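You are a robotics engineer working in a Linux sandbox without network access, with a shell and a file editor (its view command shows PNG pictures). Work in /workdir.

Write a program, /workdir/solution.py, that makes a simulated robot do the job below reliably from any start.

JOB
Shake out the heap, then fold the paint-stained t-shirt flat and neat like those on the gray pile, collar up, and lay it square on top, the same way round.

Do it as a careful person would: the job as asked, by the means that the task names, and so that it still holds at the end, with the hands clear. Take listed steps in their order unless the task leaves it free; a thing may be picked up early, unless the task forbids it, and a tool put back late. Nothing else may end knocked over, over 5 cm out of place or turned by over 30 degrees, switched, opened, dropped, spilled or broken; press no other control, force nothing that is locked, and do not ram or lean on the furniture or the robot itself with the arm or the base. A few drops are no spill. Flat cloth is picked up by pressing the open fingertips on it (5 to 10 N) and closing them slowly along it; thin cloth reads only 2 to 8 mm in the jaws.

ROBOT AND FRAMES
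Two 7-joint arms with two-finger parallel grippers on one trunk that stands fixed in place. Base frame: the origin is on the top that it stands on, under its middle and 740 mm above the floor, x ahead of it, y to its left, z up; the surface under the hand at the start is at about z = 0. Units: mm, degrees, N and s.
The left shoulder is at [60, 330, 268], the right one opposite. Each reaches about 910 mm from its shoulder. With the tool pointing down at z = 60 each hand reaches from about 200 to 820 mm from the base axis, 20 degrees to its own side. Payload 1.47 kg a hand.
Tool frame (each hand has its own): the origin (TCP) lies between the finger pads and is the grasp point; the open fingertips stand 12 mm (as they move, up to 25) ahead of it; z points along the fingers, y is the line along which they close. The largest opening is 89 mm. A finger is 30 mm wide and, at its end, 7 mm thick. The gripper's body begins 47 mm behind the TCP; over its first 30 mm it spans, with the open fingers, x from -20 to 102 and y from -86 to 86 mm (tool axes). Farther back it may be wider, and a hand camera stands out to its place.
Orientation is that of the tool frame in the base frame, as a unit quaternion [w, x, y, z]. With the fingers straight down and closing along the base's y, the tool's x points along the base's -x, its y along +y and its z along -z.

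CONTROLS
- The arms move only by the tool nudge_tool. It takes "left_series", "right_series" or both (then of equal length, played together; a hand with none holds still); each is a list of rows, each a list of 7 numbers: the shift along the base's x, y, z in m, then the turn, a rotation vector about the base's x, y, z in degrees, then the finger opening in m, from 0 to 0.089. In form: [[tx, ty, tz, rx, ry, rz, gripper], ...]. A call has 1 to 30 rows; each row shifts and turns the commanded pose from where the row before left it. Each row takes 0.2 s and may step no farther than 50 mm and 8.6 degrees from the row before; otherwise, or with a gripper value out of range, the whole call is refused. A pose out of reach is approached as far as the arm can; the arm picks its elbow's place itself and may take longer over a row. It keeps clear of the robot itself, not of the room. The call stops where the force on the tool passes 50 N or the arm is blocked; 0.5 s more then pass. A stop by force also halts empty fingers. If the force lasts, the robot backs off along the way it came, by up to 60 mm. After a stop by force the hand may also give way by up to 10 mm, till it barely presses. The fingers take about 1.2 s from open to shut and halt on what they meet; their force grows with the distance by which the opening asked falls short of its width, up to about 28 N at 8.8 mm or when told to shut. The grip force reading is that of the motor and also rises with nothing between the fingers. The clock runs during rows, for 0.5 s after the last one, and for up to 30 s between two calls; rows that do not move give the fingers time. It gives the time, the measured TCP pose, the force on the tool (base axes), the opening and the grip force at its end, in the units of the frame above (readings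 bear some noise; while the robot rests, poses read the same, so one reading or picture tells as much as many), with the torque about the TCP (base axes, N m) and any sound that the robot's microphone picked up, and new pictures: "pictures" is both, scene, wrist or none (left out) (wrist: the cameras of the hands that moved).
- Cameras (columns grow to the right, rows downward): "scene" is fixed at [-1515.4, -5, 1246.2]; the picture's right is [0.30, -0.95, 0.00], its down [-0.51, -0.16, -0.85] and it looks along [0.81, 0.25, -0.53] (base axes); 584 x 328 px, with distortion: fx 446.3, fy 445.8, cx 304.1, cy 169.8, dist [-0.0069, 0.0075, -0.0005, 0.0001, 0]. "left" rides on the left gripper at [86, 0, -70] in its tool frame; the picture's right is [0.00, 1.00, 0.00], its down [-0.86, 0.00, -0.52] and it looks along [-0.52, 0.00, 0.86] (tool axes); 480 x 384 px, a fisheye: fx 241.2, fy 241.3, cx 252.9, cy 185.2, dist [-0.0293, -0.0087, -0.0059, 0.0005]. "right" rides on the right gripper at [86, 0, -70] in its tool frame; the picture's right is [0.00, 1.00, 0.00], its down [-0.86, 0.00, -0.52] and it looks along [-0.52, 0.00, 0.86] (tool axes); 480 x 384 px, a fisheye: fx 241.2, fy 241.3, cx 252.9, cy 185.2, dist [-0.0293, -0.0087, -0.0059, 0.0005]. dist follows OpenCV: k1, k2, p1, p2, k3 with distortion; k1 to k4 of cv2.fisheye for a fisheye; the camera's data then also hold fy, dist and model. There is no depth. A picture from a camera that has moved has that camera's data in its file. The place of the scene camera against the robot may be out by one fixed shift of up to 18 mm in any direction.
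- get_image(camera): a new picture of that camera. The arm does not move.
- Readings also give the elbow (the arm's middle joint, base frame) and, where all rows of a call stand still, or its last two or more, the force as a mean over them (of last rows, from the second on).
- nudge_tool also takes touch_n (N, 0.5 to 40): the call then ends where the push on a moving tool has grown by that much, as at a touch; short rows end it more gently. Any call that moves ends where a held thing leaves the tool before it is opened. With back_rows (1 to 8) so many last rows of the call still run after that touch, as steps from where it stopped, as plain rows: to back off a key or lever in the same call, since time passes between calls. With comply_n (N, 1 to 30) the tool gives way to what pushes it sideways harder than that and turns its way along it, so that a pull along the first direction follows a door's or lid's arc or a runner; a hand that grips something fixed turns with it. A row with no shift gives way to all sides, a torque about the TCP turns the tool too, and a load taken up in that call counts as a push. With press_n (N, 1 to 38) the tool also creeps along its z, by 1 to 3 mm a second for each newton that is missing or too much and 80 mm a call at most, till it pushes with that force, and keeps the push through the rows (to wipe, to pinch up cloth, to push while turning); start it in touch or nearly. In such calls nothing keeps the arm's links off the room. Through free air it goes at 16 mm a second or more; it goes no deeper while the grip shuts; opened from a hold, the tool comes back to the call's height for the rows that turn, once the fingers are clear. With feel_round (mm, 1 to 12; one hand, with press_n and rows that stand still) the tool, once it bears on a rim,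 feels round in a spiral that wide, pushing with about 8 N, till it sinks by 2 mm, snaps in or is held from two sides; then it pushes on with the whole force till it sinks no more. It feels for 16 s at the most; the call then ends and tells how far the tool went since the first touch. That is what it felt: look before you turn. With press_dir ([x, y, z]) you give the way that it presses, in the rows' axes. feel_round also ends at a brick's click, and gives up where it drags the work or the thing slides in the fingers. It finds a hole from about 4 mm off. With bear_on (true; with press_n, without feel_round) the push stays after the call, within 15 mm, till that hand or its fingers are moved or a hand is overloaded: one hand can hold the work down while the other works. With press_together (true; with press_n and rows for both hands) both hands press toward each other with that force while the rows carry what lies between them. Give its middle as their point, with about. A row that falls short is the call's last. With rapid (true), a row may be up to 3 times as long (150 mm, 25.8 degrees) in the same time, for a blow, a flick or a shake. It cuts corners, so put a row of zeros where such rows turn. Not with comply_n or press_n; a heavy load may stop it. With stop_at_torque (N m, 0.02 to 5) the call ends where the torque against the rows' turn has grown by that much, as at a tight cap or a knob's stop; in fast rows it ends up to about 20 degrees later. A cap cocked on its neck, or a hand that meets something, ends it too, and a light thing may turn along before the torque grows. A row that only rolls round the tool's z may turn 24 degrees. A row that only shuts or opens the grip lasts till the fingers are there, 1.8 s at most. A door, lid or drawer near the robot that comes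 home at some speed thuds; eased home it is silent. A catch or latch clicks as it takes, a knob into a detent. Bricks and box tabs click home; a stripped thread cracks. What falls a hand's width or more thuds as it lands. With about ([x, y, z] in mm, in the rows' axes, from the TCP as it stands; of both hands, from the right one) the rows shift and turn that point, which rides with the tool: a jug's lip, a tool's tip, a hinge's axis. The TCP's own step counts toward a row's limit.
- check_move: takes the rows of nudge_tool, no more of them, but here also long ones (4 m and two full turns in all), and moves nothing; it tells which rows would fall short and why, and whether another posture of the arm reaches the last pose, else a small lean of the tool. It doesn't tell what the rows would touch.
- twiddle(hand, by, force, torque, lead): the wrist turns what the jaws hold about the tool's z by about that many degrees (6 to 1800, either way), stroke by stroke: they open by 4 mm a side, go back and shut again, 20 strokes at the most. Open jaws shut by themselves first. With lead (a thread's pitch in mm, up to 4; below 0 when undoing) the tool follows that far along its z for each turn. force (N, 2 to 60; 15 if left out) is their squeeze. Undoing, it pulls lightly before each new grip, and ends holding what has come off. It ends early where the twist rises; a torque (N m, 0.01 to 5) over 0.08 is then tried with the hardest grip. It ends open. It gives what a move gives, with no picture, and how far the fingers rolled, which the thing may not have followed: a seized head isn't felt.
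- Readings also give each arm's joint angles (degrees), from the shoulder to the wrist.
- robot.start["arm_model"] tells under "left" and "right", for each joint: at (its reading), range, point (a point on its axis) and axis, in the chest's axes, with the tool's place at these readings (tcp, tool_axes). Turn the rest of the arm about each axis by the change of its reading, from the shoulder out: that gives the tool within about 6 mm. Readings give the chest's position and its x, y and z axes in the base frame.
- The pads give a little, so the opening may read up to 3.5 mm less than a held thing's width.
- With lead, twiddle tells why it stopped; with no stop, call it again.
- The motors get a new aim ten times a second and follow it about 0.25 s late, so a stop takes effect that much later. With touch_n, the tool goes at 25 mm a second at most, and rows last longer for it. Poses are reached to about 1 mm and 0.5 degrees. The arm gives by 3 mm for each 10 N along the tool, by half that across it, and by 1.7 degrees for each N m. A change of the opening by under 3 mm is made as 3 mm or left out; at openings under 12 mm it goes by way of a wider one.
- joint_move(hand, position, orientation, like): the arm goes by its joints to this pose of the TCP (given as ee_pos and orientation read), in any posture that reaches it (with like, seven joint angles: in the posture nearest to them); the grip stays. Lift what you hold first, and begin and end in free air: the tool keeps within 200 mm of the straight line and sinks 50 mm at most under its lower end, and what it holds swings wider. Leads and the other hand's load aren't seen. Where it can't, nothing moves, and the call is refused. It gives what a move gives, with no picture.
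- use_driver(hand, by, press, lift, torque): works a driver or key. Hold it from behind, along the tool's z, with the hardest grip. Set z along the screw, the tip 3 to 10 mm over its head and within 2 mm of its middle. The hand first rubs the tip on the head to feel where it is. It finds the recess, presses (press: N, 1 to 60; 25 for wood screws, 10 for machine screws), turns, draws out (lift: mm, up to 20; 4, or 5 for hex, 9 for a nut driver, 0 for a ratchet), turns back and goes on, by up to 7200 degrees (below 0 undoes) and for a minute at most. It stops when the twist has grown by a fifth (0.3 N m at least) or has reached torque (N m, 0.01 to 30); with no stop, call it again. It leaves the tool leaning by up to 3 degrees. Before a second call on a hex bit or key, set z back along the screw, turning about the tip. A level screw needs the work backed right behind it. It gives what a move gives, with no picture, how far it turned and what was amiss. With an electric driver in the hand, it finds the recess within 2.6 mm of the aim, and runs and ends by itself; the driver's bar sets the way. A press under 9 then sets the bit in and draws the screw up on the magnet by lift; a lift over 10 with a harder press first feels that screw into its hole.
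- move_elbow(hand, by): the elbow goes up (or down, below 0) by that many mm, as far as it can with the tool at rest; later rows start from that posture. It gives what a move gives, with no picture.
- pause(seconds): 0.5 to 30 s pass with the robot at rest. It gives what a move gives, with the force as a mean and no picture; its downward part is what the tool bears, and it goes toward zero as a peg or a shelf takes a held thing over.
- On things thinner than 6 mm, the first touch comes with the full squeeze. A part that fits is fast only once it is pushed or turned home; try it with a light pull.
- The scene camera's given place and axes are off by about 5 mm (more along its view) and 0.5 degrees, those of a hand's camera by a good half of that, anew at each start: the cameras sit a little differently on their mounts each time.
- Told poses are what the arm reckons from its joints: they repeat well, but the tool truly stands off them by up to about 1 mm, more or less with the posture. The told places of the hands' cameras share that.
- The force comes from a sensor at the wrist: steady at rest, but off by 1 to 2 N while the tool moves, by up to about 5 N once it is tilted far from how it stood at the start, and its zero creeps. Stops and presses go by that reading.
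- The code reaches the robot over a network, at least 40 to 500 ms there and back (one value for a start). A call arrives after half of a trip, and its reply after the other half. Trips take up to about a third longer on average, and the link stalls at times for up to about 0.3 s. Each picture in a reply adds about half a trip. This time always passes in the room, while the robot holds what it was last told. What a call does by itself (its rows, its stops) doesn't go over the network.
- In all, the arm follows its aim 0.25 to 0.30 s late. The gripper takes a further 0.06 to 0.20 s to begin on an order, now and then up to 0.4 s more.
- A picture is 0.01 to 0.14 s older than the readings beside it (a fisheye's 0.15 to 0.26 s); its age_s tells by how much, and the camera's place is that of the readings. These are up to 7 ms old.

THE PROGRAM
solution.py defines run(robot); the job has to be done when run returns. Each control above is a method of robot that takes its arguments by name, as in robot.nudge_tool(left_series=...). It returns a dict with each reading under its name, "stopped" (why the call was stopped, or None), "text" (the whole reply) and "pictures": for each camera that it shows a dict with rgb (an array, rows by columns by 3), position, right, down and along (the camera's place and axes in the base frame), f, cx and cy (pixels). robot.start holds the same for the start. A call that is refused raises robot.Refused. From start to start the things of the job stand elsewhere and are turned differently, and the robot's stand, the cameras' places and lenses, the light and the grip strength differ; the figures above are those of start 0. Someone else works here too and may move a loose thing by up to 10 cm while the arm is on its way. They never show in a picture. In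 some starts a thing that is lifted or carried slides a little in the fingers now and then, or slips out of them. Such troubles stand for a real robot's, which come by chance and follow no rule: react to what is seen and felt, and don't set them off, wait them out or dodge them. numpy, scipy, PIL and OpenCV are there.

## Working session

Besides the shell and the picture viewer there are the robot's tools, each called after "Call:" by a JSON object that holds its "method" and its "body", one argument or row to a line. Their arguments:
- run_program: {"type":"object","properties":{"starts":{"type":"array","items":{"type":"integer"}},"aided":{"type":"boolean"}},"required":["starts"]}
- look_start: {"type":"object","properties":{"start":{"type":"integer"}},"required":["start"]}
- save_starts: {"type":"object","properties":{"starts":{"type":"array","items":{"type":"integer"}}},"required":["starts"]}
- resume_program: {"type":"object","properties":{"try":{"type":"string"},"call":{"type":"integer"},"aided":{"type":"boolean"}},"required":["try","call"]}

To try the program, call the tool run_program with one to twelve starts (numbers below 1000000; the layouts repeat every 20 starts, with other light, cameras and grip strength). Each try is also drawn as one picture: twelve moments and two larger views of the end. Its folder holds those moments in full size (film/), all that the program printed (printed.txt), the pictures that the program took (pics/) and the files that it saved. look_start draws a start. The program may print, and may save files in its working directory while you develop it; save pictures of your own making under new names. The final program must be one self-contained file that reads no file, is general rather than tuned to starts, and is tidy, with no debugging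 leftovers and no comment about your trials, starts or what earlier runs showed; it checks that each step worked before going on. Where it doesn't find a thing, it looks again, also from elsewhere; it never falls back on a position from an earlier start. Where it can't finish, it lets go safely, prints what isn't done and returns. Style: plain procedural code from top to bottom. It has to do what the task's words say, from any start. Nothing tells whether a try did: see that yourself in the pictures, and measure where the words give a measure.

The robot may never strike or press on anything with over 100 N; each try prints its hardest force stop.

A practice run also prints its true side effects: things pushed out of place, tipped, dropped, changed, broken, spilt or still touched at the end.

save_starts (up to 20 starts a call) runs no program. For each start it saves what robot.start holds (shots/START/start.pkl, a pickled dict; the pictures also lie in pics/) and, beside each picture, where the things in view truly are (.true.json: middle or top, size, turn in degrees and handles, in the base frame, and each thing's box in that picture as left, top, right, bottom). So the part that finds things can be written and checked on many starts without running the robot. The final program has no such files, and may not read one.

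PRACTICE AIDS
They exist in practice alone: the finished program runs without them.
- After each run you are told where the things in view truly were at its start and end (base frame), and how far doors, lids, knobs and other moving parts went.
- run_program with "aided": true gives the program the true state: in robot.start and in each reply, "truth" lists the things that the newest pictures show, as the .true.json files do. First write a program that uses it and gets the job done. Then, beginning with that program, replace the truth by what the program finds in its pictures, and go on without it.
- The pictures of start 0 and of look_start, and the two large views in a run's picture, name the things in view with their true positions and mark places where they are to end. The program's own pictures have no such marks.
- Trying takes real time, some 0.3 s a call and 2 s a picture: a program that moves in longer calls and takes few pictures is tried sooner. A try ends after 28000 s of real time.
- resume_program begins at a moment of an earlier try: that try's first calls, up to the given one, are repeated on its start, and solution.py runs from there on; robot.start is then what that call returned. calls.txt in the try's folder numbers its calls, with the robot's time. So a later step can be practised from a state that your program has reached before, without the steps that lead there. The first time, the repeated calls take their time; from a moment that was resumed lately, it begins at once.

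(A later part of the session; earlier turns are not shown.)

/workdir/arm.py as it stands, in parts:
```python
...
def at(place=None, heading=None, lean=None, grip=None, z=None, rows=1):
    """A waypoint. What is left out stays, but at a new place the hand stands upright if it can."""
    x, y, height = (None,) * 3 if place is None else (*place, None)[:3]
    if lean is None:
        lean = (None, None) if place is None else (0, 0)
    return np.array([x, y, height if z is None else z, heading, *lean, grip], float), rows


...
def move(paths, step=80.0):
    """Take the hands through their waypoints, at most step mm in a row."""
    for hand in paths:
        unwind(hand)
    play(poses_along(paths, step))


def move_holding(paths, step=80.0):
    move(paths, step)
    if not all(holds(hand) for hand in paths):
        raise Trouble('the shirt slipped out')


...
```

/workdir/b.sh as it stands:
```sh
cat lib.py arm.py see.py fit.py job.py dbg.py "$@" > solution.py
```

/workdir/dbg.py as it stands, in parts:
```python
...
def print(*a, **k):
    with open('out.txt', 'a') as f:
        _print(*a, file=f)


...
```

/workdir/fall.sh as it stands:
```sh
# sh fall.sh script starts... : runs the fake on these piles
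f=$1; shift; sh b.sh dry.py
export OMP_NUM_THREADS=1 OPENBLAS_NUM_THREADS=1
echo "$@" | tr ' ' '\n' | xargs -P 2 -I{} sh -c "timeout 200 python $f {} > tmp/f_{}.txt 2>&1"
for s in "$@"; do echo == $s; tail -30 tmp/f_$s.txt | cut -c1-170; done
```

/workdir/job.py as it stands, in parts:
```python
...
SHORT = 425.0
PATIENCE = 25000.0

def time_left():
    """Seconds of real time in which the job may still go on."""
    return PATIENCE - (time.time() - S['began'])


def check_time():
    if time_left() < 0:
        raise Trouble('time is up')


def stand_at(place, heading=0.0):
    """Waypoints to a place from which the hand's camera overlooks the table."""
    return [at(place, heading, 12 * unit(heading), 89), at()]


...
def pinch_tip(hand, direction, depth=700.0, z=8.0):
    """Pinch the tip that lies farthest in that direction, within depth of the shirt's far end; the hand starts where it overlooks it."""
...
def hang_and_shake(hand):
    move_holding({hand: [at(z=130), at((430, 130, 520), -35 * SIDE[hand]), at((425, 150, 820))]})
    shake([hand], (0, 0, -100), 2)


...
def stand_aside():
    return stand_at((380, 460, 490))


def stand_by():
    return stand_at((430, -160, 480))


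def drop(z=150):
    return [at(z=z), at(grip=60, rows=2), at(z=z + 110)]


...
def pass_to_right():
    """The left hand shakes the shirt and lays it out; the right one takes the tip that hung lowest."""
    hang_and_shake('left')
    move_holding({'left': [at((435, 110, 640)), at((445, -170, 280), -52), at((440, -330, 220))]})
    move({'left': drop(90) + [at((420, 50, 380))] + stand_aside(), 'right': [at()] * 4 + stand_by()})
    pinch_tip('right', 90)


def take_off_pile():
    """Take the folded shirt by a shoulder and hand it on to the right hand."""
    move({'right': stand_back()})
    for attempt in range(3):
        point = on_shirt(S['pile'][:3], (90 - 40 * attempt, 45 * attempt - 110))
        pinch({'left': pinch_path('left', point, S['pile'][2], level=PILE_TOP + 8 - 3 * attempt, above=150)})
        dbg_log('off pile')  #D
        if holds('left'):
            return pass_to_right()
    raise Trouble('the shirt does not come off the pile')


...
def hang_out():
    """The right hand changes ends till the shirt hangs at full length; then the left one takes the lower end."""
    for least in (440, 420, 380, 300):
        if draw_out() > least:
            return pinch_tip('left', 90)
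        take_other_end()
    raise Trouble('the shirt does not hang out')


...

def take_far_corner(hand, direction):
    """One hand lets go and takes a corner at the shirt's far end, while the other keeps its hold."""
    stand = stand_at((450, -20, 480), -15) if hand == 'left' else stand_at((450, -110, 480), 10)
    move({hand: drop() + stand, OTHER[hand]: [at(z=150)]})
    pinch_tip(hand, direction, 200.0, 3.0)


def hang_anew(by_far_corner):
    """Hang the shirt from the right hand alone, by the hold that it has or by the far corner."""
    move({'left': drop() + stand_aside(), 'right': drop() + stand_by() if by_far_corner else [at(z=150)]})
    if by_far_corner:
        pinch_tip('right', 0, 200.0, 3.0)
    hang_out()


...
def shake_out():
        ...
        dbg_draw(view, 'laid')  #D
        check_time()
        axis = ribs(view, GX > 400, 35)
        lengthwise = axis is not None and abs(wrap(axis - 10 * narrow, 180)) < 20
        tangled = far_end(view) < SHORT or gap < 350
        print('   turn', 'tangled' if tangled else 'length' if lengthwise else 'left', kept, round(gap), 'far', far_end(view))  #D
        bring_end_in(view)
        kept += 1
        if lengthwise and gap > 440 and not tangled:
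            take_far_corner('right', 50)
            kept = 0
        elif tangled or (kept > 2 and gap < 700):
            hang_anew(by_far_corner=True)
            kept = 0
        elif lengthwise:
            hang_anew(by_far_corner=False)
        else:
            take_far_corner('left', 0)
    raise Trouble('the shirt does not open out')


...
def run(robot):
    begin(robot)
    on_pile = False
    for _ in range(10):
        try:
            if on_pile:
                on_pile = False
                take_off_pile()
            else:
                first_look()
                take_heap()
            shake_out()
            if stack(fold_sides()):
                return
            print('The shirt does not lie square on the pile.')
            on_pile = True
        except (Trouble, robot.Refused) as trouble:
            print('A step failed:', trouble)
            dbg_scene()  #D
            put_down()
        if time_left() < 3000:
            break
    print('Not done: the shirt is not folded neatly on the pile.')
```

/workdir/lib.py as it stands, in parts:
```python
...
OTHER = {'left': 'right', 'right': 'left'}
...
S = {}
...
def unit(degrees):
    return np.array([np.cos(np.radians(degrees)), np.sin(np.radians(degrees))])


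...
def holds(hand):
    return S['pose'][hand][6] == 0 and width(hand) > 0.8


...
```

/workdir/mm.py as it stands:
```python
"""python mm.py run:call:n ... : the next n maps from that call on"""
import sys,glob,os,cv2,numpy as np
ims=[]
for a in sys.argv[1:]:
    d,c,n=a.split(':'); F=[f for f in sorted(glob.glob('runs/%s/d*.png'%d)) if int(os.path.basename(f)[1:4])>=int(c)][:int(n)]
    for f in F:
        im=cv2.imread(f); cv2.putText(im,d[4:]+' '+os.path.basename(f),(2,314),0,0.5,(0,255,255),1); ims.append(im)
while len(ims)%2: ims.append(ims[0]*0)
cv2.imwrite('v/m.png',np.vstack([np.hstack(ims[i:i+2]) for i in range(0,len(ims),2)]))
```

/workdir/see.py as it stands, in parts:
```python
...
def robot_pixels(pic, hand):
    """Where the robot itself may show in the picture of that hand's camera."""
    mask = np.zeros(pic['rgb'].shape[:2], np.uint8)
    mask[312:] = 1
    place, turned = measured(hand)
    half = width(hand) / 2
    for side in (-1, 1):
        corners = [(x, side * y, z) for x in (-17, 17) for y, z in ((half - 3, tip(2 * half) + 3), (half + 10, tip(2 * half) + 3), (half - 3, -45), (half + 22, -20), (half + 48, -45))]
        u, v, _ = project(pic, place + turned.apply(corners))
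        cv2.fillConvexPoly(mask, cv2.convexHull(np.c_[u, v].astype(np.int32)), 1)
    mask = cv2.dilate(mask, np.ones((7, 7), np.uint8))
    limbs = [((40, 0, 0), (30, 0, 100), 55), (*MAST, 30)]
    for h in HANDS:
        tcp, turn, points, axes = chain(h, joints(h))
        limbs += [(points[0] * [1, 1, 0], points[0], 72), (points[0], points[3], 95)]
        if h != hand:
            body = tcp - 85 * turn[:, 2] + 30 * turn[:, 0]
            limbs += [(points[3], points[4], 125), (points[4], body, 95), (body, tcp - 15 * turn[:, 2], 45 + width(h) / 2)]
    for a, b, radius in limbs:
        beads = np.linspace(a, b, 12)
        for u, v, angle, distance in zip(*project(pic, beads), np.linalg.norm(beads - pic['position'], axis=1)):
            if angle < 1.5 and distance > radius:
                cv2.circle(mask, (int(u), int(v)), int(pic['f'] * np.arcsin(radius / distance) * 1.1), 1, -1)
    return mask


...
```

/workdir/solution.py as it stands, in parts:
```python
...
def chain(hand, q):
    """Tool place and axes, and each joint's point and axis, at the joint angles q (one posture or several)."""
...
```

```bash
cd /workdir; grep -h "stroked" runs/027_start*/out.txt | cut -c1-150; grep -v "^gap \|truth" runs/028_start99/out.txt | cut -c1-170 | tail -42; python - <<'E'
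import json
for l in open('runs/028_start99/log.jsonl'):
    e=json.loads(l)
    g=[([round(c) for c in t['centre']],round(t['yaw'])) for t in e.get('truth',[]) or [] if 'folded' in t['name']]
    if g: print(e['call'],g,end=' | ')
E
```

```text
stroked #121 t=266.6 wall=3883 | l [345, 246, 61] w=70.0 ff=1 F=[-0.3, 1.0, 2.2] | r [430, -130, 480] w=88.7 ff=0 F=[-0.1, -0.1, -0.2]
stroked #142 t=307.8 wall=4360 | l [372, 344, 59] w=69.5 ff=1 F=[-1.3, 2.3, 3.3] | r [430, -130, 480] w=88.7 ff=0 F=[0.1, 0.0, -0.4]
stroked #111 t=246.1 wall=3670 | l [334, 566, 58] w=70.8 ff=1 F=[0.7, -2.2, 3.1] | r [430, -130, 480] w=88.4 ff=0 F=[-0.1, 0.1, 0.2]
stroked #115 t=255.2 wall=3795 | l [333, 564, 58] w=69.9 ff=1 F=[1.0, -2.6, 3.2] | r [430, -130, 480] w=88.4 ff=0 F=[0.1, 0.0, 0.4]
pile [415. 367.   6. 358. 292.]
   shut #10 t=13.9 wall=176 | l [336, 86, 0] w=11.5 ff=21 F=[-2.2, -3.7, 17.9] | r [500, -350, 620] w=88.8 ff=0 F=[0.3, 0.4, -0.6]
   shut #17 t=39.7 wall=606 | l [380, 460, 490] w=88.5 ff=0 F=[-0.2, 0.0, 0.3] | r [388, 40, 0] w=6.5 ff=7 F=[0.4, -0.6, 5.9]
   swivel right -7 [ 7. 29.] joint j1 -1
   drawn 554.0
   forced [ 14. 377. 631. 465.]
   shut #27 t=69.3 wall=1030 | l [380, 460, 490] w=88.5 ff=0 F=[-0.1, 0.2, 0.6] | r [350, 122, 0] w=6.0 ff=4 F=[1.6, -1.6, 7.0]
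   drawn 560.0
   shut #35 t=87.8 wall=1467 | l [476, 126, 0] w=4.5 ff=22 F=[-0.3, -0.4, 3.0] | r [430, -410, 310] w=5.5 ff=3 F=[0.0, 0.3, -1.0]
   swivel right -3 [10. 29.] joint j1 -1
   ribs 137 248
   turn left 0 699 far 560.0
   shut #48 t=112.6 wall=2131 | l [534, 112, 0] w=4.0 ff=22 F=[-0.4, -0.3, 2.8] | r [330, -370, 150] w=5.5 ff=3 F=[0.4, 0.4, -0.3]
   ribs 178 319
   turn length 1 666 far 616.0
   shut #61 t=134.7 wall=2512 | l [300, 296, 150] w=4.0 ff=22 F=[-0.2, -0.4, 0.2] | r [568, 176, 2] w=5.5 ff=17 F=[1.1, -1.0, 5.6]
   swivel right 10 [ 2. 26.] joint j1 0
laid #70 t=150.8 wall=2785 | l [219, 11, 318] w=4.0 ff=22 F=[-0.1, -1.3, -0.5] | r [307, -399, 225] w=5.2 ff=16 F=[-0.1, 1.0, -0.4]
   held fit [ 331. -503.   94.] 17660.0 5876.0
   ribs 96 337
   turn left 0 429 far 666.0
   unwind left [ 81.3  -2.6 -36.3  81.9  -5.8  80.9  29.6]
[29.6 -2.4 13.5 82.4 -3.1 80.3 28.1]
TIME CAP
0 [([405, 369, 38], 99), ([407, 372, 19], 98)] | 9 [([405, 369, 38], 99), ([407, 372, 19], 98)] | 10 [([405, 369, 38], 99), ([407, 372, 19], 98)] | 16 [([405, 369, 38], 99), ([407, 372, 19], 98)] | 17 [([405, 369, 38], 99), ([407, 372, 19], 98)] | 26 [([405, 369, 38], 99), ([407, 372, 19], 98)] | 27 [([405, 369, 38], 99), ([407, 372, 19], 98)] | 34 [([405, 369, 38], 99), ([407, 372, 19], 98)] | 35 [([405, 369, 38], 99), ([407, 372, 19], 98)] | 42 [([405, 369, 38], 99), ([407, 372, 19], 98)] | 43 [([405, 369, 38], 99), ([407, 372, 19], 98)] | 44 [([405, 369, 38], 99), ([407, 372, 19], 98)] | 47 [([405, 369, 38], 99), ([407, 372, 19], 98)] | 48 [([405, 369, 38], 99), ([407, 372, 19], 98)] | 55 [([405, 369, 38], 99), ([407, 372, 19], 98)] | 56 [([405, 369, 38], 99), ([407, 372, 19], 98)] | 57 [([405, 369, 38], 99), ([407, 372, 19], 98)] | 58 [([405, 369, 38], 99), ([407, 372, 19], 98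)] | 59 [([405, 369, 38], 99), ([407, 372, 19], 98)] | 60 [([405, 369, 38], 99), ([407, 372, 19], 98)] | 61 [([405, 369, 38], 99), ([407, 372, 19], 98)] | 79 [([415, 365, 38], 102), ([407, 372, 19], 98)] | 
```

```bash
cd /workdir; python mm.py 028_start99:35:8
```

```text
(no output)
```

View /workdir/v/m.png

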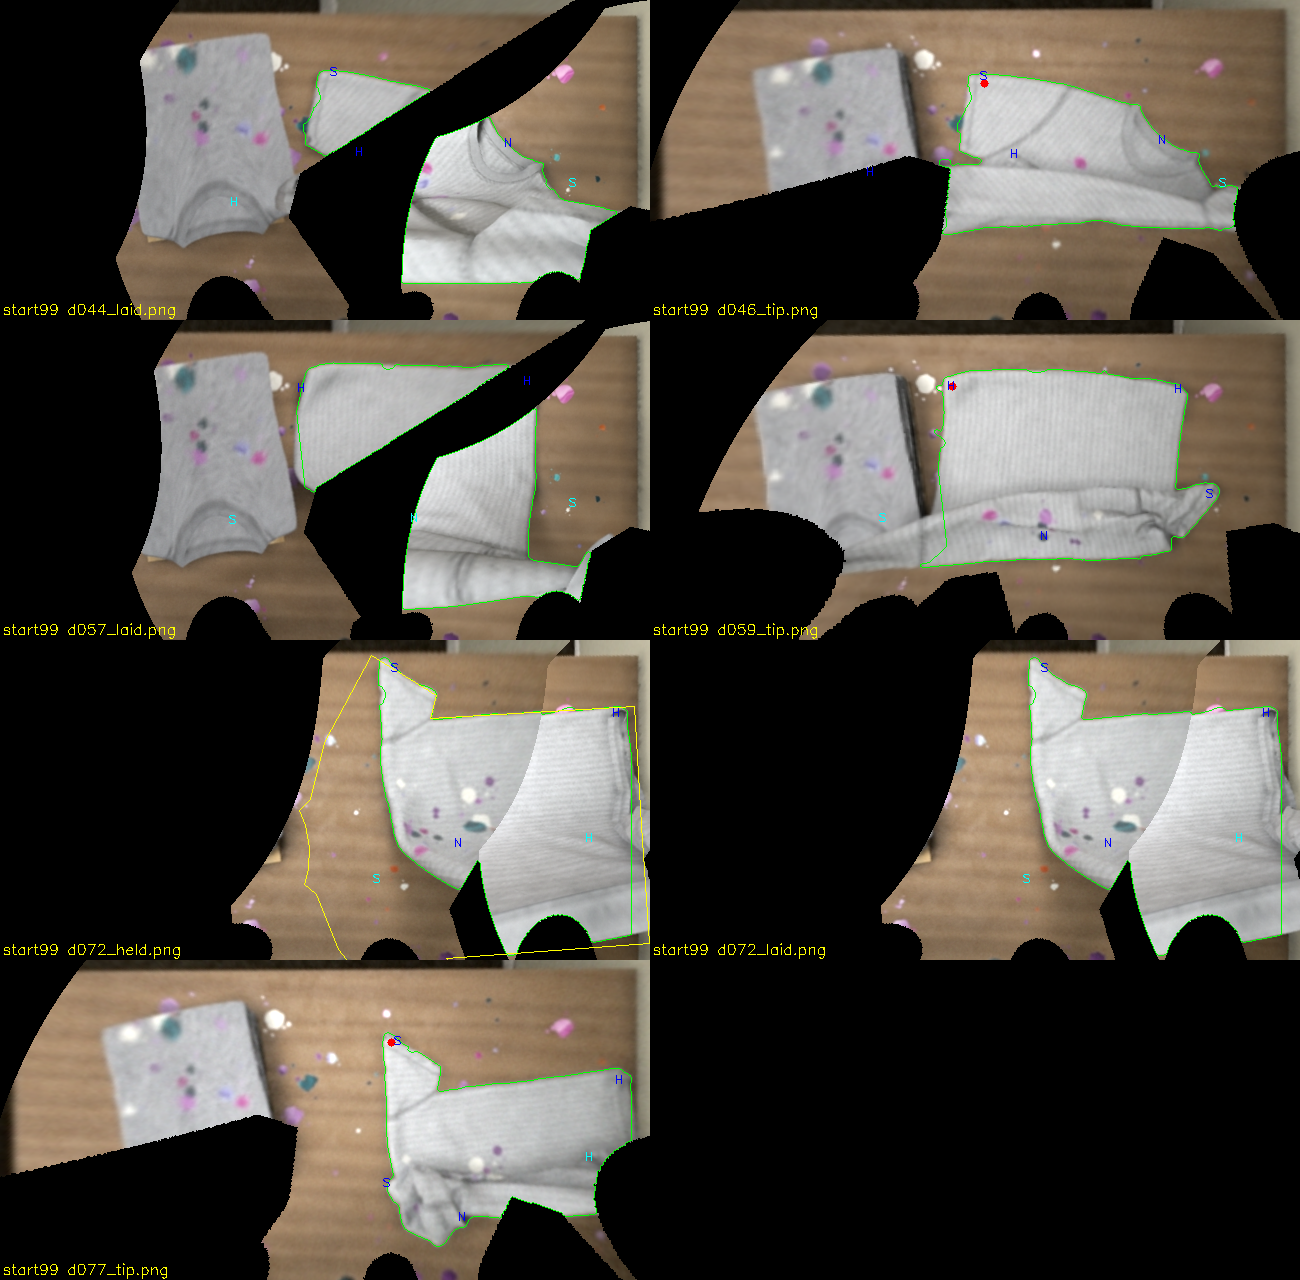

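```bash
cd /workdir; python - <<'E'
s=open('job.py').read()
def rep(a,b):
    global s
    assert s.count(a)==1,(a,s.count(a)); s=s.replace(a,b)
rep('''def take_far_corner(hand, direction):
    """One hand lets go and takes a corner at the shirt's far end, while the other keeps its hold."""
    stand = stand_at((450, -20, 480), -15) if hand == 'left' else stand_at((450, -110, 480), 10)
    move({hand: drop() + stand, OTHER[hand]: [at(z=150)]})
    pinch_tip(hand, direction, 200.0, 3.0)


def hang_anew(by_far_corner):
    """Hang the shirt from the right hand alone, by the hold that it has or by the far corner."""
    move({'left': drop() + stand_aside(), 'right': drop() + stand_by() if by_far_corner else [at(z=150)]})
    if by_far_corner:
        pinch_tip('right', 0, 200.0, 3.0)
    hang_out()
''','''def take_far_corner():
    """The left hand lets go and takes the corner at the shirt's far end, while the right one keeps its hold."""
    move({'left': drop() + stand_at((450, -20, 480), -15), 'right': [at(z=150)]})
    pinch_tip('left', 0, 200.0, 3.0)


def hang_anew(direction=None):
    """Hang the shirt from the right hand alone, by the far corner in that direction or else by the hold that it has."""
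    move({'left': drop() + stand_aside(), 'right': [at(z=150)] if direction is None else drop() + stand_by()})
    if direction is not None:
        pinch_tip('right', direction, 200.0, 3.0)
    hang_out()
''')
rep('''        if lengthwise and gap > 440 and not tangled:
            take_far_corner('right', 50)
            kept = 0
        elif tangled or (kept > 2 and gap < 700):
            hang_anew(by_far_corner=True)
            kept = 0
        elif lengthwise:
            hang_anew(by_far_corner=False)
        else:
            take_far_corner('left', 0)
''','''        if lengthwise and gap > 440 and not tangled:
            hang_anew(-50)
            kept = 0
        elif tangled or (kept > 2 and gap < 700):
            hang_anew(0)
            kept = 0
        elif lengthwise:
            hang_anew()
        else:
            take_far_corner()
''')
rep("move_holding({hand: [at(z=130), at((430, 130, 520)","move_holding({hand: [at(z=max(S['pose'][hand][2], 130)), at((430, 130, 520)")
rep('''        if holds('left'):
            return pass_to_right()
''','''        if holds('left'):
            move_holding({'left': [at(z=150), at((*point + 80 * unit(S['pile'][2]), 480))]}, 50)
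            return pass_to_right()
''')
rep("PATIENCE = 25000.0","PATIENCE = 24500.0")
rep("if time_left() < 3000:","if time_left() < 3500:")
open('job.py','w').write(s)
E
cat f3.py; cat dry.py; sh fall.sh f5.py 0 1 2 3 4 5 6 7 8 9 10 11 12 13 14 15 16 17 18 19 >/dev/null; grep -E "<<<<|TIGHT|Error|^T " tmp/f_{0..19}.txt | cut -c1-200
```

```text
import fake, numpy as np, sys, json
sol=fake.load(); S=sol.S; st=int(sys.argv[1])
F=fake.Fake(sol,st)
T=json.load(open('shots/%d/pics/000_scene.true.json'%st))['things']; t=max((t for t in T if 'folded' in t['name']),key=lambda t:t['centre'][2])
sol.begin(F); a=t['yaw']-90
sol.dry_setup(dict(ribs=[100]*9,tips=[(440,130)]*3),[*(t['centre'][:2]+12*sol.unit(a)),a,353,283])
F.say=False; sol.dbg_log=lambda t='':None
sol.print=lambda *a,**k: print(*a) if 'TIGHT' in str(a[0]) or 'short' in str(a[0]) or 'joint' in str(a) else None
sol.move({h: sol.stand_at(sol.STAND[h]) for h in sol.HANDS})
F.say=True if len(sys.argv)>2 else 2
F.taut=645; fit=sol.fold_sides()
print('square',sol.stack(fit))
sol.take_off_pile(); print('OFF PILE'); sol.hang_and_shake('right'); sol.holds=lambda h:False; sol.put_down(); print('PUT',sol.joints('right')); sol.holds=lambda h:True; sol.move({'left':sol.stand_aside()}); sol.hang_and_shake('right'); sol.holds=lambda h:h=='right'; sol.put_down(); print('PUT',sol.joints('right')); sol.holds=lambda h:True; sol.move({'right':sol.stand_back()}); sol.hang_and_shake('left'); sol.holds=lambda h:False; sol.put_down(); print('PUT',sol.joints('left')); sol.move({'left': sol.stand_at((400, 330, 490)), 'right': sol.stand_at((400, -100, 490))})


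def dry_setup(script, pile=None, lifted=0):
    """Scripted perception, for runs without cloth."""
    global width, look, holds, ribs, fit_shirt, stains, dbg_draw, dbg_scene, dbg_end, pinch_path, find_pile, shot, tip_of, collar_offset, overhang, top_view
    real_tip, real_pinch = tip_of, pinch_path
    it = {k: iter(v) for k, v in script.items()}
    def look(hands=HANDS, z=3):
        fit = layout() - [26, 0, 0] if z != 8 else np.array([458, max(layout()[1], -462), 94])
        cloth = polygon(on_shirt(fit, [(-132, 0), (132, 0), (132, 650), (74, 682), (0, 667), (-74, 682), (-132, 650)]))
        if z != 8: cloth = polygon(on_shirt(fit, OUTLINE))
        return dict(cloth=cloth, known=TABLE, image=np.zeros(GX.shape + (3,), np.float32))
    def tip_of(hand, cloth, direction, inset):
        p = np.array(next(it['tips']), float)
        return real_tip(hand, polygon([p, p - 150 * unit(direction + 35), p - 150 * unit(direction - 35)]), direction, inset)
    holds = lambda hand: True
    offs = iter([28, -14, 3, 25, -20, 0, 0, 0])
    collar_offset = lambda a, b: (next(offs), -8, 0.6)
    overhang = lambda a, b: np.zeros(2)
    top_view = lambda a, z=0: (None, None)
    real_width = width
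    width = lambda hand: max(3.5 + 3 * ('thin' in S), real_width(hand))
    ribs = lambda view, zone, least=0: next(it['ribs'])
    fit_shirt = lambda view, zone, angles: (layout() - [26, 0, 0], 0 if abs(angles[0] - 100) < 60 else 9000)
    faces = iter([0] * 2 + [900] * 99)
    stains = lambda view: next(faces)
    dbg_draw = dbg_scene = lambda *a, **k: None
    dbg_end = lambda: dbg_log('done')
    def pinch_path(hand, point, heading, opening=60.0, level=0.0, *a, **k):
        return real_pinch(hand, point, heading, opening, level + (lifted if np.hypot(point[0] - 230, point[1] - 40) < 200 else 0), *a, **k)
    if pile is not None:
        find_pile, shot = (lambda pic: np.array(pile, float)), (lambda hand: None)
        S['pile'] = np.array(pile, float)
```

```bash
cd /workdir; tail -12 tmp/f_0.txt | cut -c1-200; tail -5 tmp/f_1.txt | cut -c1-200
```

```text
    take_far_corner()
    ~~~~~~~~~~~~~~~^^
  File "/workdir/solution.py", line 797, in take_far_corner
    pinch_tip('left', 0, 200.0, 3.0)
    ~~~~~~~~~^^^^^^^^^^^^^^^^^^^^^^^
  File "/workdir/solution.py", line 639, in pinch_tip
    point, heading = tip_of(hand, view['cloth'] & (GX > far_end(view) - depth), direction, inset)
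                     ~~~~~~^^^^^^^^^^^^^^^^^^^^^^^^^^^^^^^^^^^^^^^^^^^^^^^^^^^^^^^^^^^^^^^^^^^^^^
  File "/workdir/solution.py", line 1299, in tip_of
    p = np.array(next(it['tips']), float)
                 ~~~~^^^^^^^^^^^^
StopIteration
                     ~~~~~~^^^^^^^^^^^^^^^^^^^^^^^^^^^^^^^^^^^^^^^^^^^^^^^^^^^^^^^^^^^^^^^^^^^^^^
  File "/workdir/solution.py", line 1299, in tip_of
    p = np.array(next(it['tips']), float)
                 ~~~~^^^^^^^^^^^^
StopIteration
```

```bash
cd /workdir; python - <<'E'
s=open('dry.py').read()
s=s.replace("p = np.array(next(it['tips']), float)","""k = S['k'] = S.get('k', int(pile[1])) + 1
        p = np.array(next(it['tips']) if 'tips' in it else {('left', 0): [(600, 45), (560, 150), (470, -20), (620, 100)], ('left', 90): [(470, 20), (450, 140), (430, 170)], ('right', 90): [(440, 130), (380, 40), (460, 90)],
            ('right', -50): [(600, -270), (570, -300), (630, -220)], ('right', 0): [(520, -200), (450, -140), (620, -80), (560, 120)]}[hand, direction][k % 3], float)""")
open('dry.py','w').write(s)
s=open('f5.py').read()
import re
s=re.sub(r"tips=\[.*?\],ribs","ribs",s)
open('f5.py','w').write(s)
E
sh fall.sh f5.py 0 1 2 3 4 5 6 7 8 9 10 11 12 13 14 15 16 17 18 19 >/dev/null; grep -E "<<<<|TIGHT|Error|Stop|Trouble|^T " tmp/f_{0..19}.txt | cut -c1-200
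```

```text
tmp/f_0.txt:T 339.7999999999999
tmp/f_1.txt:T 341.0999999999998
tmp/f_2.txt:T 337.1999999999999
tmp/f_3.txt:T 340.0999999999998
tmp/f_4.txt:T 341.29999999999984
tmp/f_5.txt:T 335.59999999999985
tmp/f_6.txt:    raise Trouble('the shirt does not open out')
tmp/f_6.txt:solution.Trouble: the shirt does not open out
tmp/f_7.txt:    raise Trouble('the shirt does not open out')
tmp/f_7.txt:solution.Trouble: the shirt does not open out
tmp/f_8.txt:T 340.0999999999998
tmp/f_9.txt:T 337.09999999999985
tmp/f_10.txt:    raise Trouble('the shirt does not open out')
tmp/f_10.txt:solution.Trouble: the shirt does not open out
tmp/f_11.txt:    raise Trouble('the shirt does not open out')
tmp/f_11.txt:solution.Trouble: the shirt does not open out
tmp/f_12.txt:T 340.0999999999998
tmp/f_13.txt:T 337.09999999999985
tmp/f_14.txt:T 337.09999999999985
tmp/f_15.txt:T 337.09999999999985
tmp/f_16.txt:    raise Trouble('the shirt does not open out')
tmp/f_16.txt:solution.Trouble: the shirt does not open out
tmp/f_17.txt:T 341.29999999999984
tmp/f_18.txt:T 337.09999999999985
tmp/f_19.txt:    raise Trouble('the shirt does not open out')
tmp/f_19.txt:solution.Trouble: the shirt does not open out
```

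```bash
cd /workdir; sh fall.sh f3.py 0 1 2 3 4 5 6 7 8 9 10 11 12 13 14 15 16 17 18 19 >/dev/null; grep -E "<<<<|TIGHT|Error|Stop|Trouble|^square" tmp/f_{0..19}.txt | cut -c1-200; grep -c PUT tmp/f_{0..19}.txt | tr '\n' ' '
```

```text
tmp/f_0.txt:t=69.8 rows=13 l [495, 39, 450] miss=0 v=9 r [372, -90, 450] miss=0 v=12 (4, 6) arms=6 wall=61 mast=223 base=163 cramp=280 j7=96   <<<<
tmp/f_0.txt:square False
tmp/f_1.txt:t=72.7 rows=13 l [494, 12, 449] miss=0 v=8 r [373, -117, 450] miss=0 v=13 (4, 6) arms=4 wall=61 mast=226 base=149 cramp=266 j7=91   <<<<
tmp/f_1.txt:square False
tmp/f_2.txt:t=28.6 rows=16 l [428, 130, 492] miss=0 v=11 r [428, -270, 492] miss=0 v=14 (5, 5) arms=215 wall=4 mast=115 base=102 cramp=238 j7=81   <<<<
tmp/f_2.txt:t=70.7 rows=13 l [495, 9, 449] miss=0 v=8 r [372, -122, 450] miss=0 v=12 (4, 6) arms=8 wall=58 mast=217 base=146 cramp=263 j7=96   <<<<
tmp/f_2.txt:square False
tmp/f_3.txt:t=70.0 rows=13 l [497, 31, 449] miss=0 v=8 r [373, -101, 450] miss=0 v=12 (4, 6) arms=9 wall=59 mast=228 base=157 cramp=275 j7=98   <<<<
tmp/f_3.txt:square False
tmp/f_4.txt:t=69.4 rows=13 l [496, 35, 449] miss=0 v=7 r [372, -96, 450] miss=0 v=12 (4, 6) arms=10 wall=60 mast=232 base=160 cramp=277 j7=97   <<<<
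tmp/f_4.txt:square False
tmp/f_5.txt:t=65.3 rows=13 l [495, 39, 450] miss=0 v=9 r [372, -90, 450] miss=0 v=12 (4, 6) arms=6 wall=62 mast=223 base=163 cramp=280 j7=96   <<<<
tmp/f_5.txt:square False
tmp/f_6.txt:t=71.3 rows=13 l [495, 39, 450] miss=0 v=8 r [372, -90, 450] miss=0 v=12 (4, 6) arms=5 wall=61 mast=233 base=163 cramp=280 j7=96   <<<<
tmp/f_6.txt:square False
tmp/f_7.txt:t=68.5 rows=13 l [496, 35, 449] miss=0 v=7 r [372, -97, 450] miss=0 v=11 (4, 6) arms=9 wall=58 mast=235 base=159 cramp=277 j7=97   <<<<
tmp/f_7.txt:square False
tmp/f_8.txt:t=68.3 rows=13 l [495, 39, 450] miss=0 v=8 r [372, -90, 450] miss=0 v=12 (4, 6) arms=5 wall=63 mast=230 base=163 cramp=280 j7=95   <<<<
tmp/f_8.txt:square False
tmp/f_9.txt:t=68.3 rows=13 l [495, 39, 450] miss=0 v=9 r [372, -90, 450] miss=0 v=13 (4, 6) arms=6 wall=64 mast=222 base=163 cramp=280 j7=97   <<<<
tmp/f_9.txt:square False
tmp/f_10.txt:t=71.3 rows=13 l [495, 39, 450] miss=0 v=8 r [372, -90, 450] miss=0 v=12 (4, 6) arms=5 wall=61 mast=233 base=163 cramp=280 j7=96   <<<<
tmp/f_10.txt:square False
tmp/f_11.txt:t=69.8 rows=13 l [495, 39, 450] miss=0 v=8 r [372, -90, 450] miss=0 v=12 (4, 6) arms=5 wall=61 mast=233 base=163 cramp=280 j7=95   <<<<
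tmp/f_11.txt:square False
tmp/f_12.txt:t=30.1 rows=16 l [428, 130, 492] miss=0 v=11 r [428, -270, 492] miss=0 v=14 (5, 5) arms=215 wall=4 mast=132 base=79 cramp=236 j7=85   <<<<
tmp/f_12.txt:t=69.2 rows=13 l [495, 9, 449] miss=0 v=8 r [372, -122, 450] miss=0 v=10 (4, 6) arms=8 wall=51 mast=239 base=146 cramp=263 j7=94   <<<<
tmp/f_12.txt:square False
tmp/f_13.txt:t=30.1 rows=16 l [428, 130, 492] miss=0 v=12 r [428, -270, 492] miss=0 v=14 (5, 5) arms=215 wall=4 mast=108 base=102 cramp=236 j7=84   <<<<
tmp/f_13.txt:t=69.2 rows=13 l [495, 9, 449] miss=0 v=8 r [372, -122, 450] miss=0 v=11 (4, 6) arms=8 wall=55 mast=216 base=146 cramp=263 j7=96   <<<<
tmp/f_13.txt:square False
tmp/f_14.txt:t=69.4 rows=13 l [495, 39, 450] miss=0 v=8 r [372, -90, 450] miss=0 v=12 (4, 6) arms=5 wall=61 mast=233 base=163 cramp=280 j7=96   <<<<
tmp/f_14.txt:square False
tmp/f_15.txt:t=71.3 rows=13 l [495, 39, 450] miss=0 v=7 r [372, -90, 450] miss=0 v=10 (4, 6) arms=5 wall=56 mast=237 base=163 cramp=280 j7=95   <<<<
tmp/f_15.txt:square False
tmp/f_16.txt:t=70.0 rows=13 l [495, 11, 449] miss=0 v=7 r [372, -120, 450] miss=0 v=13 (4, 6) arms=5 wall=61 mast=225 base=147 cramp=264 j7=95   <<<<
tmp/f_16.txt:square False
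tmp/f_17.txt:t=66.8 rows=13 l [495, 39, 450] miss=0 v=8 r [372, -90, 450] miss=0 v=12 (4, 6) arms=5 wall=62 mast=231 base=163 cramp=280 j7=96   <<<<
tmp/f_17.txt:square False
tmp/f_18.txt:t=69.8 rows=13 l [495, 39, 450] miss=0 v=9 r [372, -90, 450] miss=0 v=10 (4, 6) arms=6 wall=56 mast=222 base=163 cramp=280 j7=97   <<<<
tmp/f_18.txt:square False
tmp/f_19.txt:t=30.1 rows=16 l [428, 130, 492] miss=0 v=12 r [428, -270, 492] miss=0 v=14 (5, 5) arms=215 wall=4 mast=129 base=99 cramp=235 j7=81   <<<<
tmp/f_19.txt:t=74.1 rows=13 l [495, 9, 449] miss=0 v=8 r [372, -122, 450] miss=0 v=12 (4, 6) arms=8 wall=58 mast=229 base=146 cramp=263 j7=94   <<<<
tmp/f_19.txt:square False
tmp/f_0.txt:3 tmp/f_1.txt:3 tmp/f_2.txt:3 tmp/f_3.txt:3 tmp/f_4.txt:3 tmp/f_5.txt:3 tmp/f_6.txt:3 tmp/f_7.txt:3 tmp/f_8.txt:3 tmp/f_9.txt:3 tmp/f_10.txt:3 tmp/f_11.txt:3 tmp/f_12.txt:3 tmp/f_13.txt:3 tmp/f_14.txt:3 tmp/f_15.txt:3 tmp/f_16.txt:3 tmp/f_17.txt:3 tmp/f_18.txt:3 tmp/f_19.txt:3 
```

```bash
cd /workdir; cp job.py old/job_029.py; cat > final.sh <<'E'
cat lib.py arm.py see.py fit.py job.py | grep -v '#D' > solution.py
E
sh final.sh; python -m pyflakes solution.py 2>&1 | head; python - <<'E'
import ast,re,builtins
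src=open('solution.py').read(); t=ast.parse(src)
names=[n.id for n in ast.walk(t) if isinstance(n,ast.Name) and isinstance(n.ctx,ast.Load)]
top=set()
for n in t.body:
    if isinstance(n,(ast.FunctionDef,ast.ClassDef)): top.add(n.name)
    elif isinstance(n,ast.Assign):
        for x in ast.walk(n.targets[0]):
            if isinstance(x,ast.Name): top.add(x.id)
    elif isinstance(n,(ast.Import,ast.ImportFrom)):
        for a in n.names: top.add(a.asname or a.name)
print('unused top',[x for x in top if x not in names])
for f in [n for n in t.body if isinstance(n,ast.FunctionDef)]:
    st={x.id for x in ast.walk(f) if isinstance(x,ast.Name) and isinstance(x.ctx,ast.Store)}|{a.arg for x in ast.walk(f) if isinstance(x,(ast.FunctionDef,ast.Lambda)) for a in x.args.args+([x.args.vararg] if x.args.vararg else [])}|{x.name for x in ast.walk(f) if isinstance(x,(ast.FunctionDef,ast.ExceptHandler)) and x is not f and x.name}
    ld={x.id for x in ast.walk(f) if isinstance(x,ast.Name) and isinstance(x.ctx,ast.Load)}
    u=st-ld-{'_'}; m=ld-st-top-set(dir(builtins))
    if u or m: print(f.name,'unused',u,'missing',m)
print(len(src.splitlines()), max(map(len,src.splitlines())))
E
grep -n "dbg\|print(" solution.py; grep -n -A3 "^def fit_shirt\|^def stains" solution.py | head; python -c "import solution"
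```

```text
python3.13: No module named pyflakes
unused top ['run']
robot_pixels unused {'axes'} missing set()
1165 184
1158:            print('The shirt does not lie square on the pile.')
1161:            print('A step failed:', trouble)
1165:    print('Not done: the shirt is not folded neatly on the pile.')
524:def fit_shirt(view, zone, angles=range(0, 360, 4)):
525-    """Where the flat pattern matches the cloth in the zone: [x, y of the hem's middle, axis], and the area amiss."""
526-    zone = zone & view['known']
527-    votes = cv2.resize(((2.0 * view['cloth'] - 1) * zone).astype(np.float32), None, fx=0.25, fy=0.25, interpolation=cv2.INTER_AREA)
--
543:def stains(view):
544-    """The area of paint on the cloth's upper side."""
545-    inside = morph(view['cloth'], cv2.MORPH_ERODE, 16)
546-    tone = np.log(cv2.GaussianBlur(view['image'], (0, 0), 1.0) + 4)
```

```bash
cd /workdir; python - <<'E'
import glob,re,collections,os
B=collections.defaultdict(list)
for d in sorted(glob.glob('runs/*')):
    for f in ('out.txt','printed.txt'):
        if os.path.exists(d+'/'+f):
            m=re.findall(r't=([\d.]+) wall=(\d+)',open(d+'/'+f).read())
            if m and float(m[-1][0])>20: B[d.split('/')[1][:3]].append((round(float(m[-1][0])),round(float(m[-1][1])/float(m[-1][0]),1))); break
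for k,v in B.items(): print(k,len(v),v)
E
```

```text
004 2 [(26, 8.6), (43, 3.7)]
005 6 [(35, 1.3), (35, 1.3), (22, 1.4), (24, 1.3), (28, 1.6), (22, 1.6)]
007 12 [(71, 31.6), (48, 31.8), (74, 30.9), (79, 26.7), (80, 28.1), (74, 31.7), (48, 37.3), (74, 31.2), (71, 30.5), (75, 29.5), (79, 29.5), (74, 27.7)]
010 5 [(88, 14.2), (112, 12.5), (94, 13.0), (94, 13.5), (116, 11.9)]
011 1 [(148, 1.6)]
012 4 [(32, 1.8), (64, 2.2), (40, 3.3), (44, 3.3)]
013 4 [(82, 3.7), (81, 4.2), (80, 3.6), (88, 3.4)]
014 4 [(180, 16.4), (314, 12.2), (208, 14.6), (130, 16.2)]
015 1 [(214, 4.8)]
016 1 [(252, 1.2)]
017 1 [(244, 2.8)]
018 1 [(245, 1.7)]
019 1 [(282, 3.0)]
020 1 [(280, 1.2)]
021 1 [(278, 1.8)]
022 1 [(276, 2.8)]
023 12 [(238, 23.9), (269, 18.8), (212, 23.6), (219, 23.8), (239, 23.8), (279, 20.1), (272, 20.2), (272, 20.9), (264, 21.4), (234, 23.2), (238, 22.4), (270, 20.6)]
024 8 [(102, 15.1), (93, 17.1), (88, 18.1), (70, 19.4), (92, 17.4), (90, 17.3), (81, 18.5), (66, 19.4)]
025 12 [(470, 17.7), (230, 18.0), (482, 17.3), (470, 17.7), (453, 18.5), (432, 18.9), (423, 19.8), (613, 13.7), (456, 18.4), (451, 18.5), (469, 17.8), (455, 17.6)]
026 12 [(497, 17.3), (446, 19.0), (491, 17.7), (416, 20.2), (498, 17.2), (528, 16.5), (475, 17.2), (470, 18.1), (508, 16.9), (450, 18.7), (518, 16.7), (457, 18.4)]
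027 12 [(364, 9.0), (438, 13.6), (278, 14.3), (320, 14.1), (412, 14.5), (289, 15.0), (452, 13.1), (266, 14.8), (448, 13.3), (455, 13.1), (421, 14.1), (432, 13.9)]
028 12 [(156, 17.9), (145, 19.0), (173, 17.1), (166, 18.4), (181, 16.3), (165, 18.4), (151, 19.1), (172, 17.4), (179, 16.6), (165, 17.0), (167, 17.5), (151, 18.5)]
```

```bash
cd /workdir; python - <<'E'
def edit(f,pairs):
    s=open(f).read()
    for a,b in pairs:
        assert s.count(a)==1,(a,s.count(a)); s=s.replace(a,b)
    open(f,'w').write(s)
edit('job.py',[("    for least in (440, 420, 380, 300):\n","    for least in (440, 420, 380, 300):\n        check_time()\n"),("if time_left() < 3500:","if time_left() < PATIENCE / 7:")])
edit('fit.py',[("angles=range(0, 360, 4)","angles")])
edit('see.py',[("tcp, turn, points, axes = chain(h","tcp, turn, points, _ = chain(h")])
E
sh fall.sh f5.py 0 1 > /dev/null; tail -qn1 tmp/f_0.txt tmp/f_1.txt
sh final.sh; cp solution.py old/final_24500.py; sed -i 's/^PATIENCE = 24500.0/PATIENCE = 8700.0/' solution.py; grep -n "^PATIENCE" solution.py; python -c "import solution"; sed -n '/^def shake_out/,/^# ---/p' solution.py; sed -n '/^def run/,$p' solution.py; ls runs | sed 's/.*start//' | sort -n | uniq | tr '\n' ' '
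```

```text
T 339.7999999999999
T 341.0999999999998
555:PATIENCE = 8700.0
def shake_out():
    """Go from corner to corner till the left hand has a sleeve, and the right one the hem on that side.

    The hem's corners are 360 to 440 mm apart, those of one side under 545, opposite ones about 720.
    The ribs run straight away from the hands if these have both sleeves or both corners of the hem.
    A hold that the right hand has kept for some rounds without success is given up.
    """
    hang_out()
    kept = 0
    for _ in range(10):
        spread_and_shake()
        gap = gap_between()
        narrow = gap < 545
        if narrow:
            lay_sideways(corner_hold())
        else:
            lay_across()
        view = look()
        if narrow and gap > 425 and lies_open(view):
            return fold_over(corner_hold(), 70)
        check_time()
        axis = ribs(view, GX > 400, 35)
        lengthwise = axis is not None and abs(wrap(axis - 10 * narrow, 180)) < 20
        tangled = far_end(view) < SHORT or gap < 350
        bring_end_in(view)
        kept += 1
        if lengthwise and gap > 440 and not tangled:
            hang_anew(-50)
            kept = 0
        elif tangled or (kept > 2 and gap < 700):
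            hang_anew(0)
            kept = 0
        elif lengthwise:
            hang_anew()
        else:
            take_far_corner()
    raise Trouble('the shirt does not open out')


# ---------------------------------------------------------------- folding
def run(robot):
    begin(robot)
    on_pile = False
    for _ in range(10):
        try:
            if on_pile:
                on_pile = False
                take_off_pile()
            else:
                first_look()
                take_heap()
            shake_out()
            if stack(fold_sides()):
                return
            print('The shirt does not lie square on the pile.')
            on_pile = True
        except (Trouble, robot.Refused) as trouble:
            print('A step failed:', trouble)
            put_down()
        if time_left() < PATIENCE / 7:
            break
    print('Not done: the shirt is not folded neatly on the pile.')
0 1 2 3 4 5 6 8 9 10 11 13 16 19 20 21 22 23 27 28 29 30 31 32 33 39 40 42 44 46 50 53 56 59 62 64 65 66 67 70 73 74 75 76 77 78 80 81 82 83 88 89 90 91 92 93 95 99 100 101 102 103 106 107 109 110 112 113 115 117 
```

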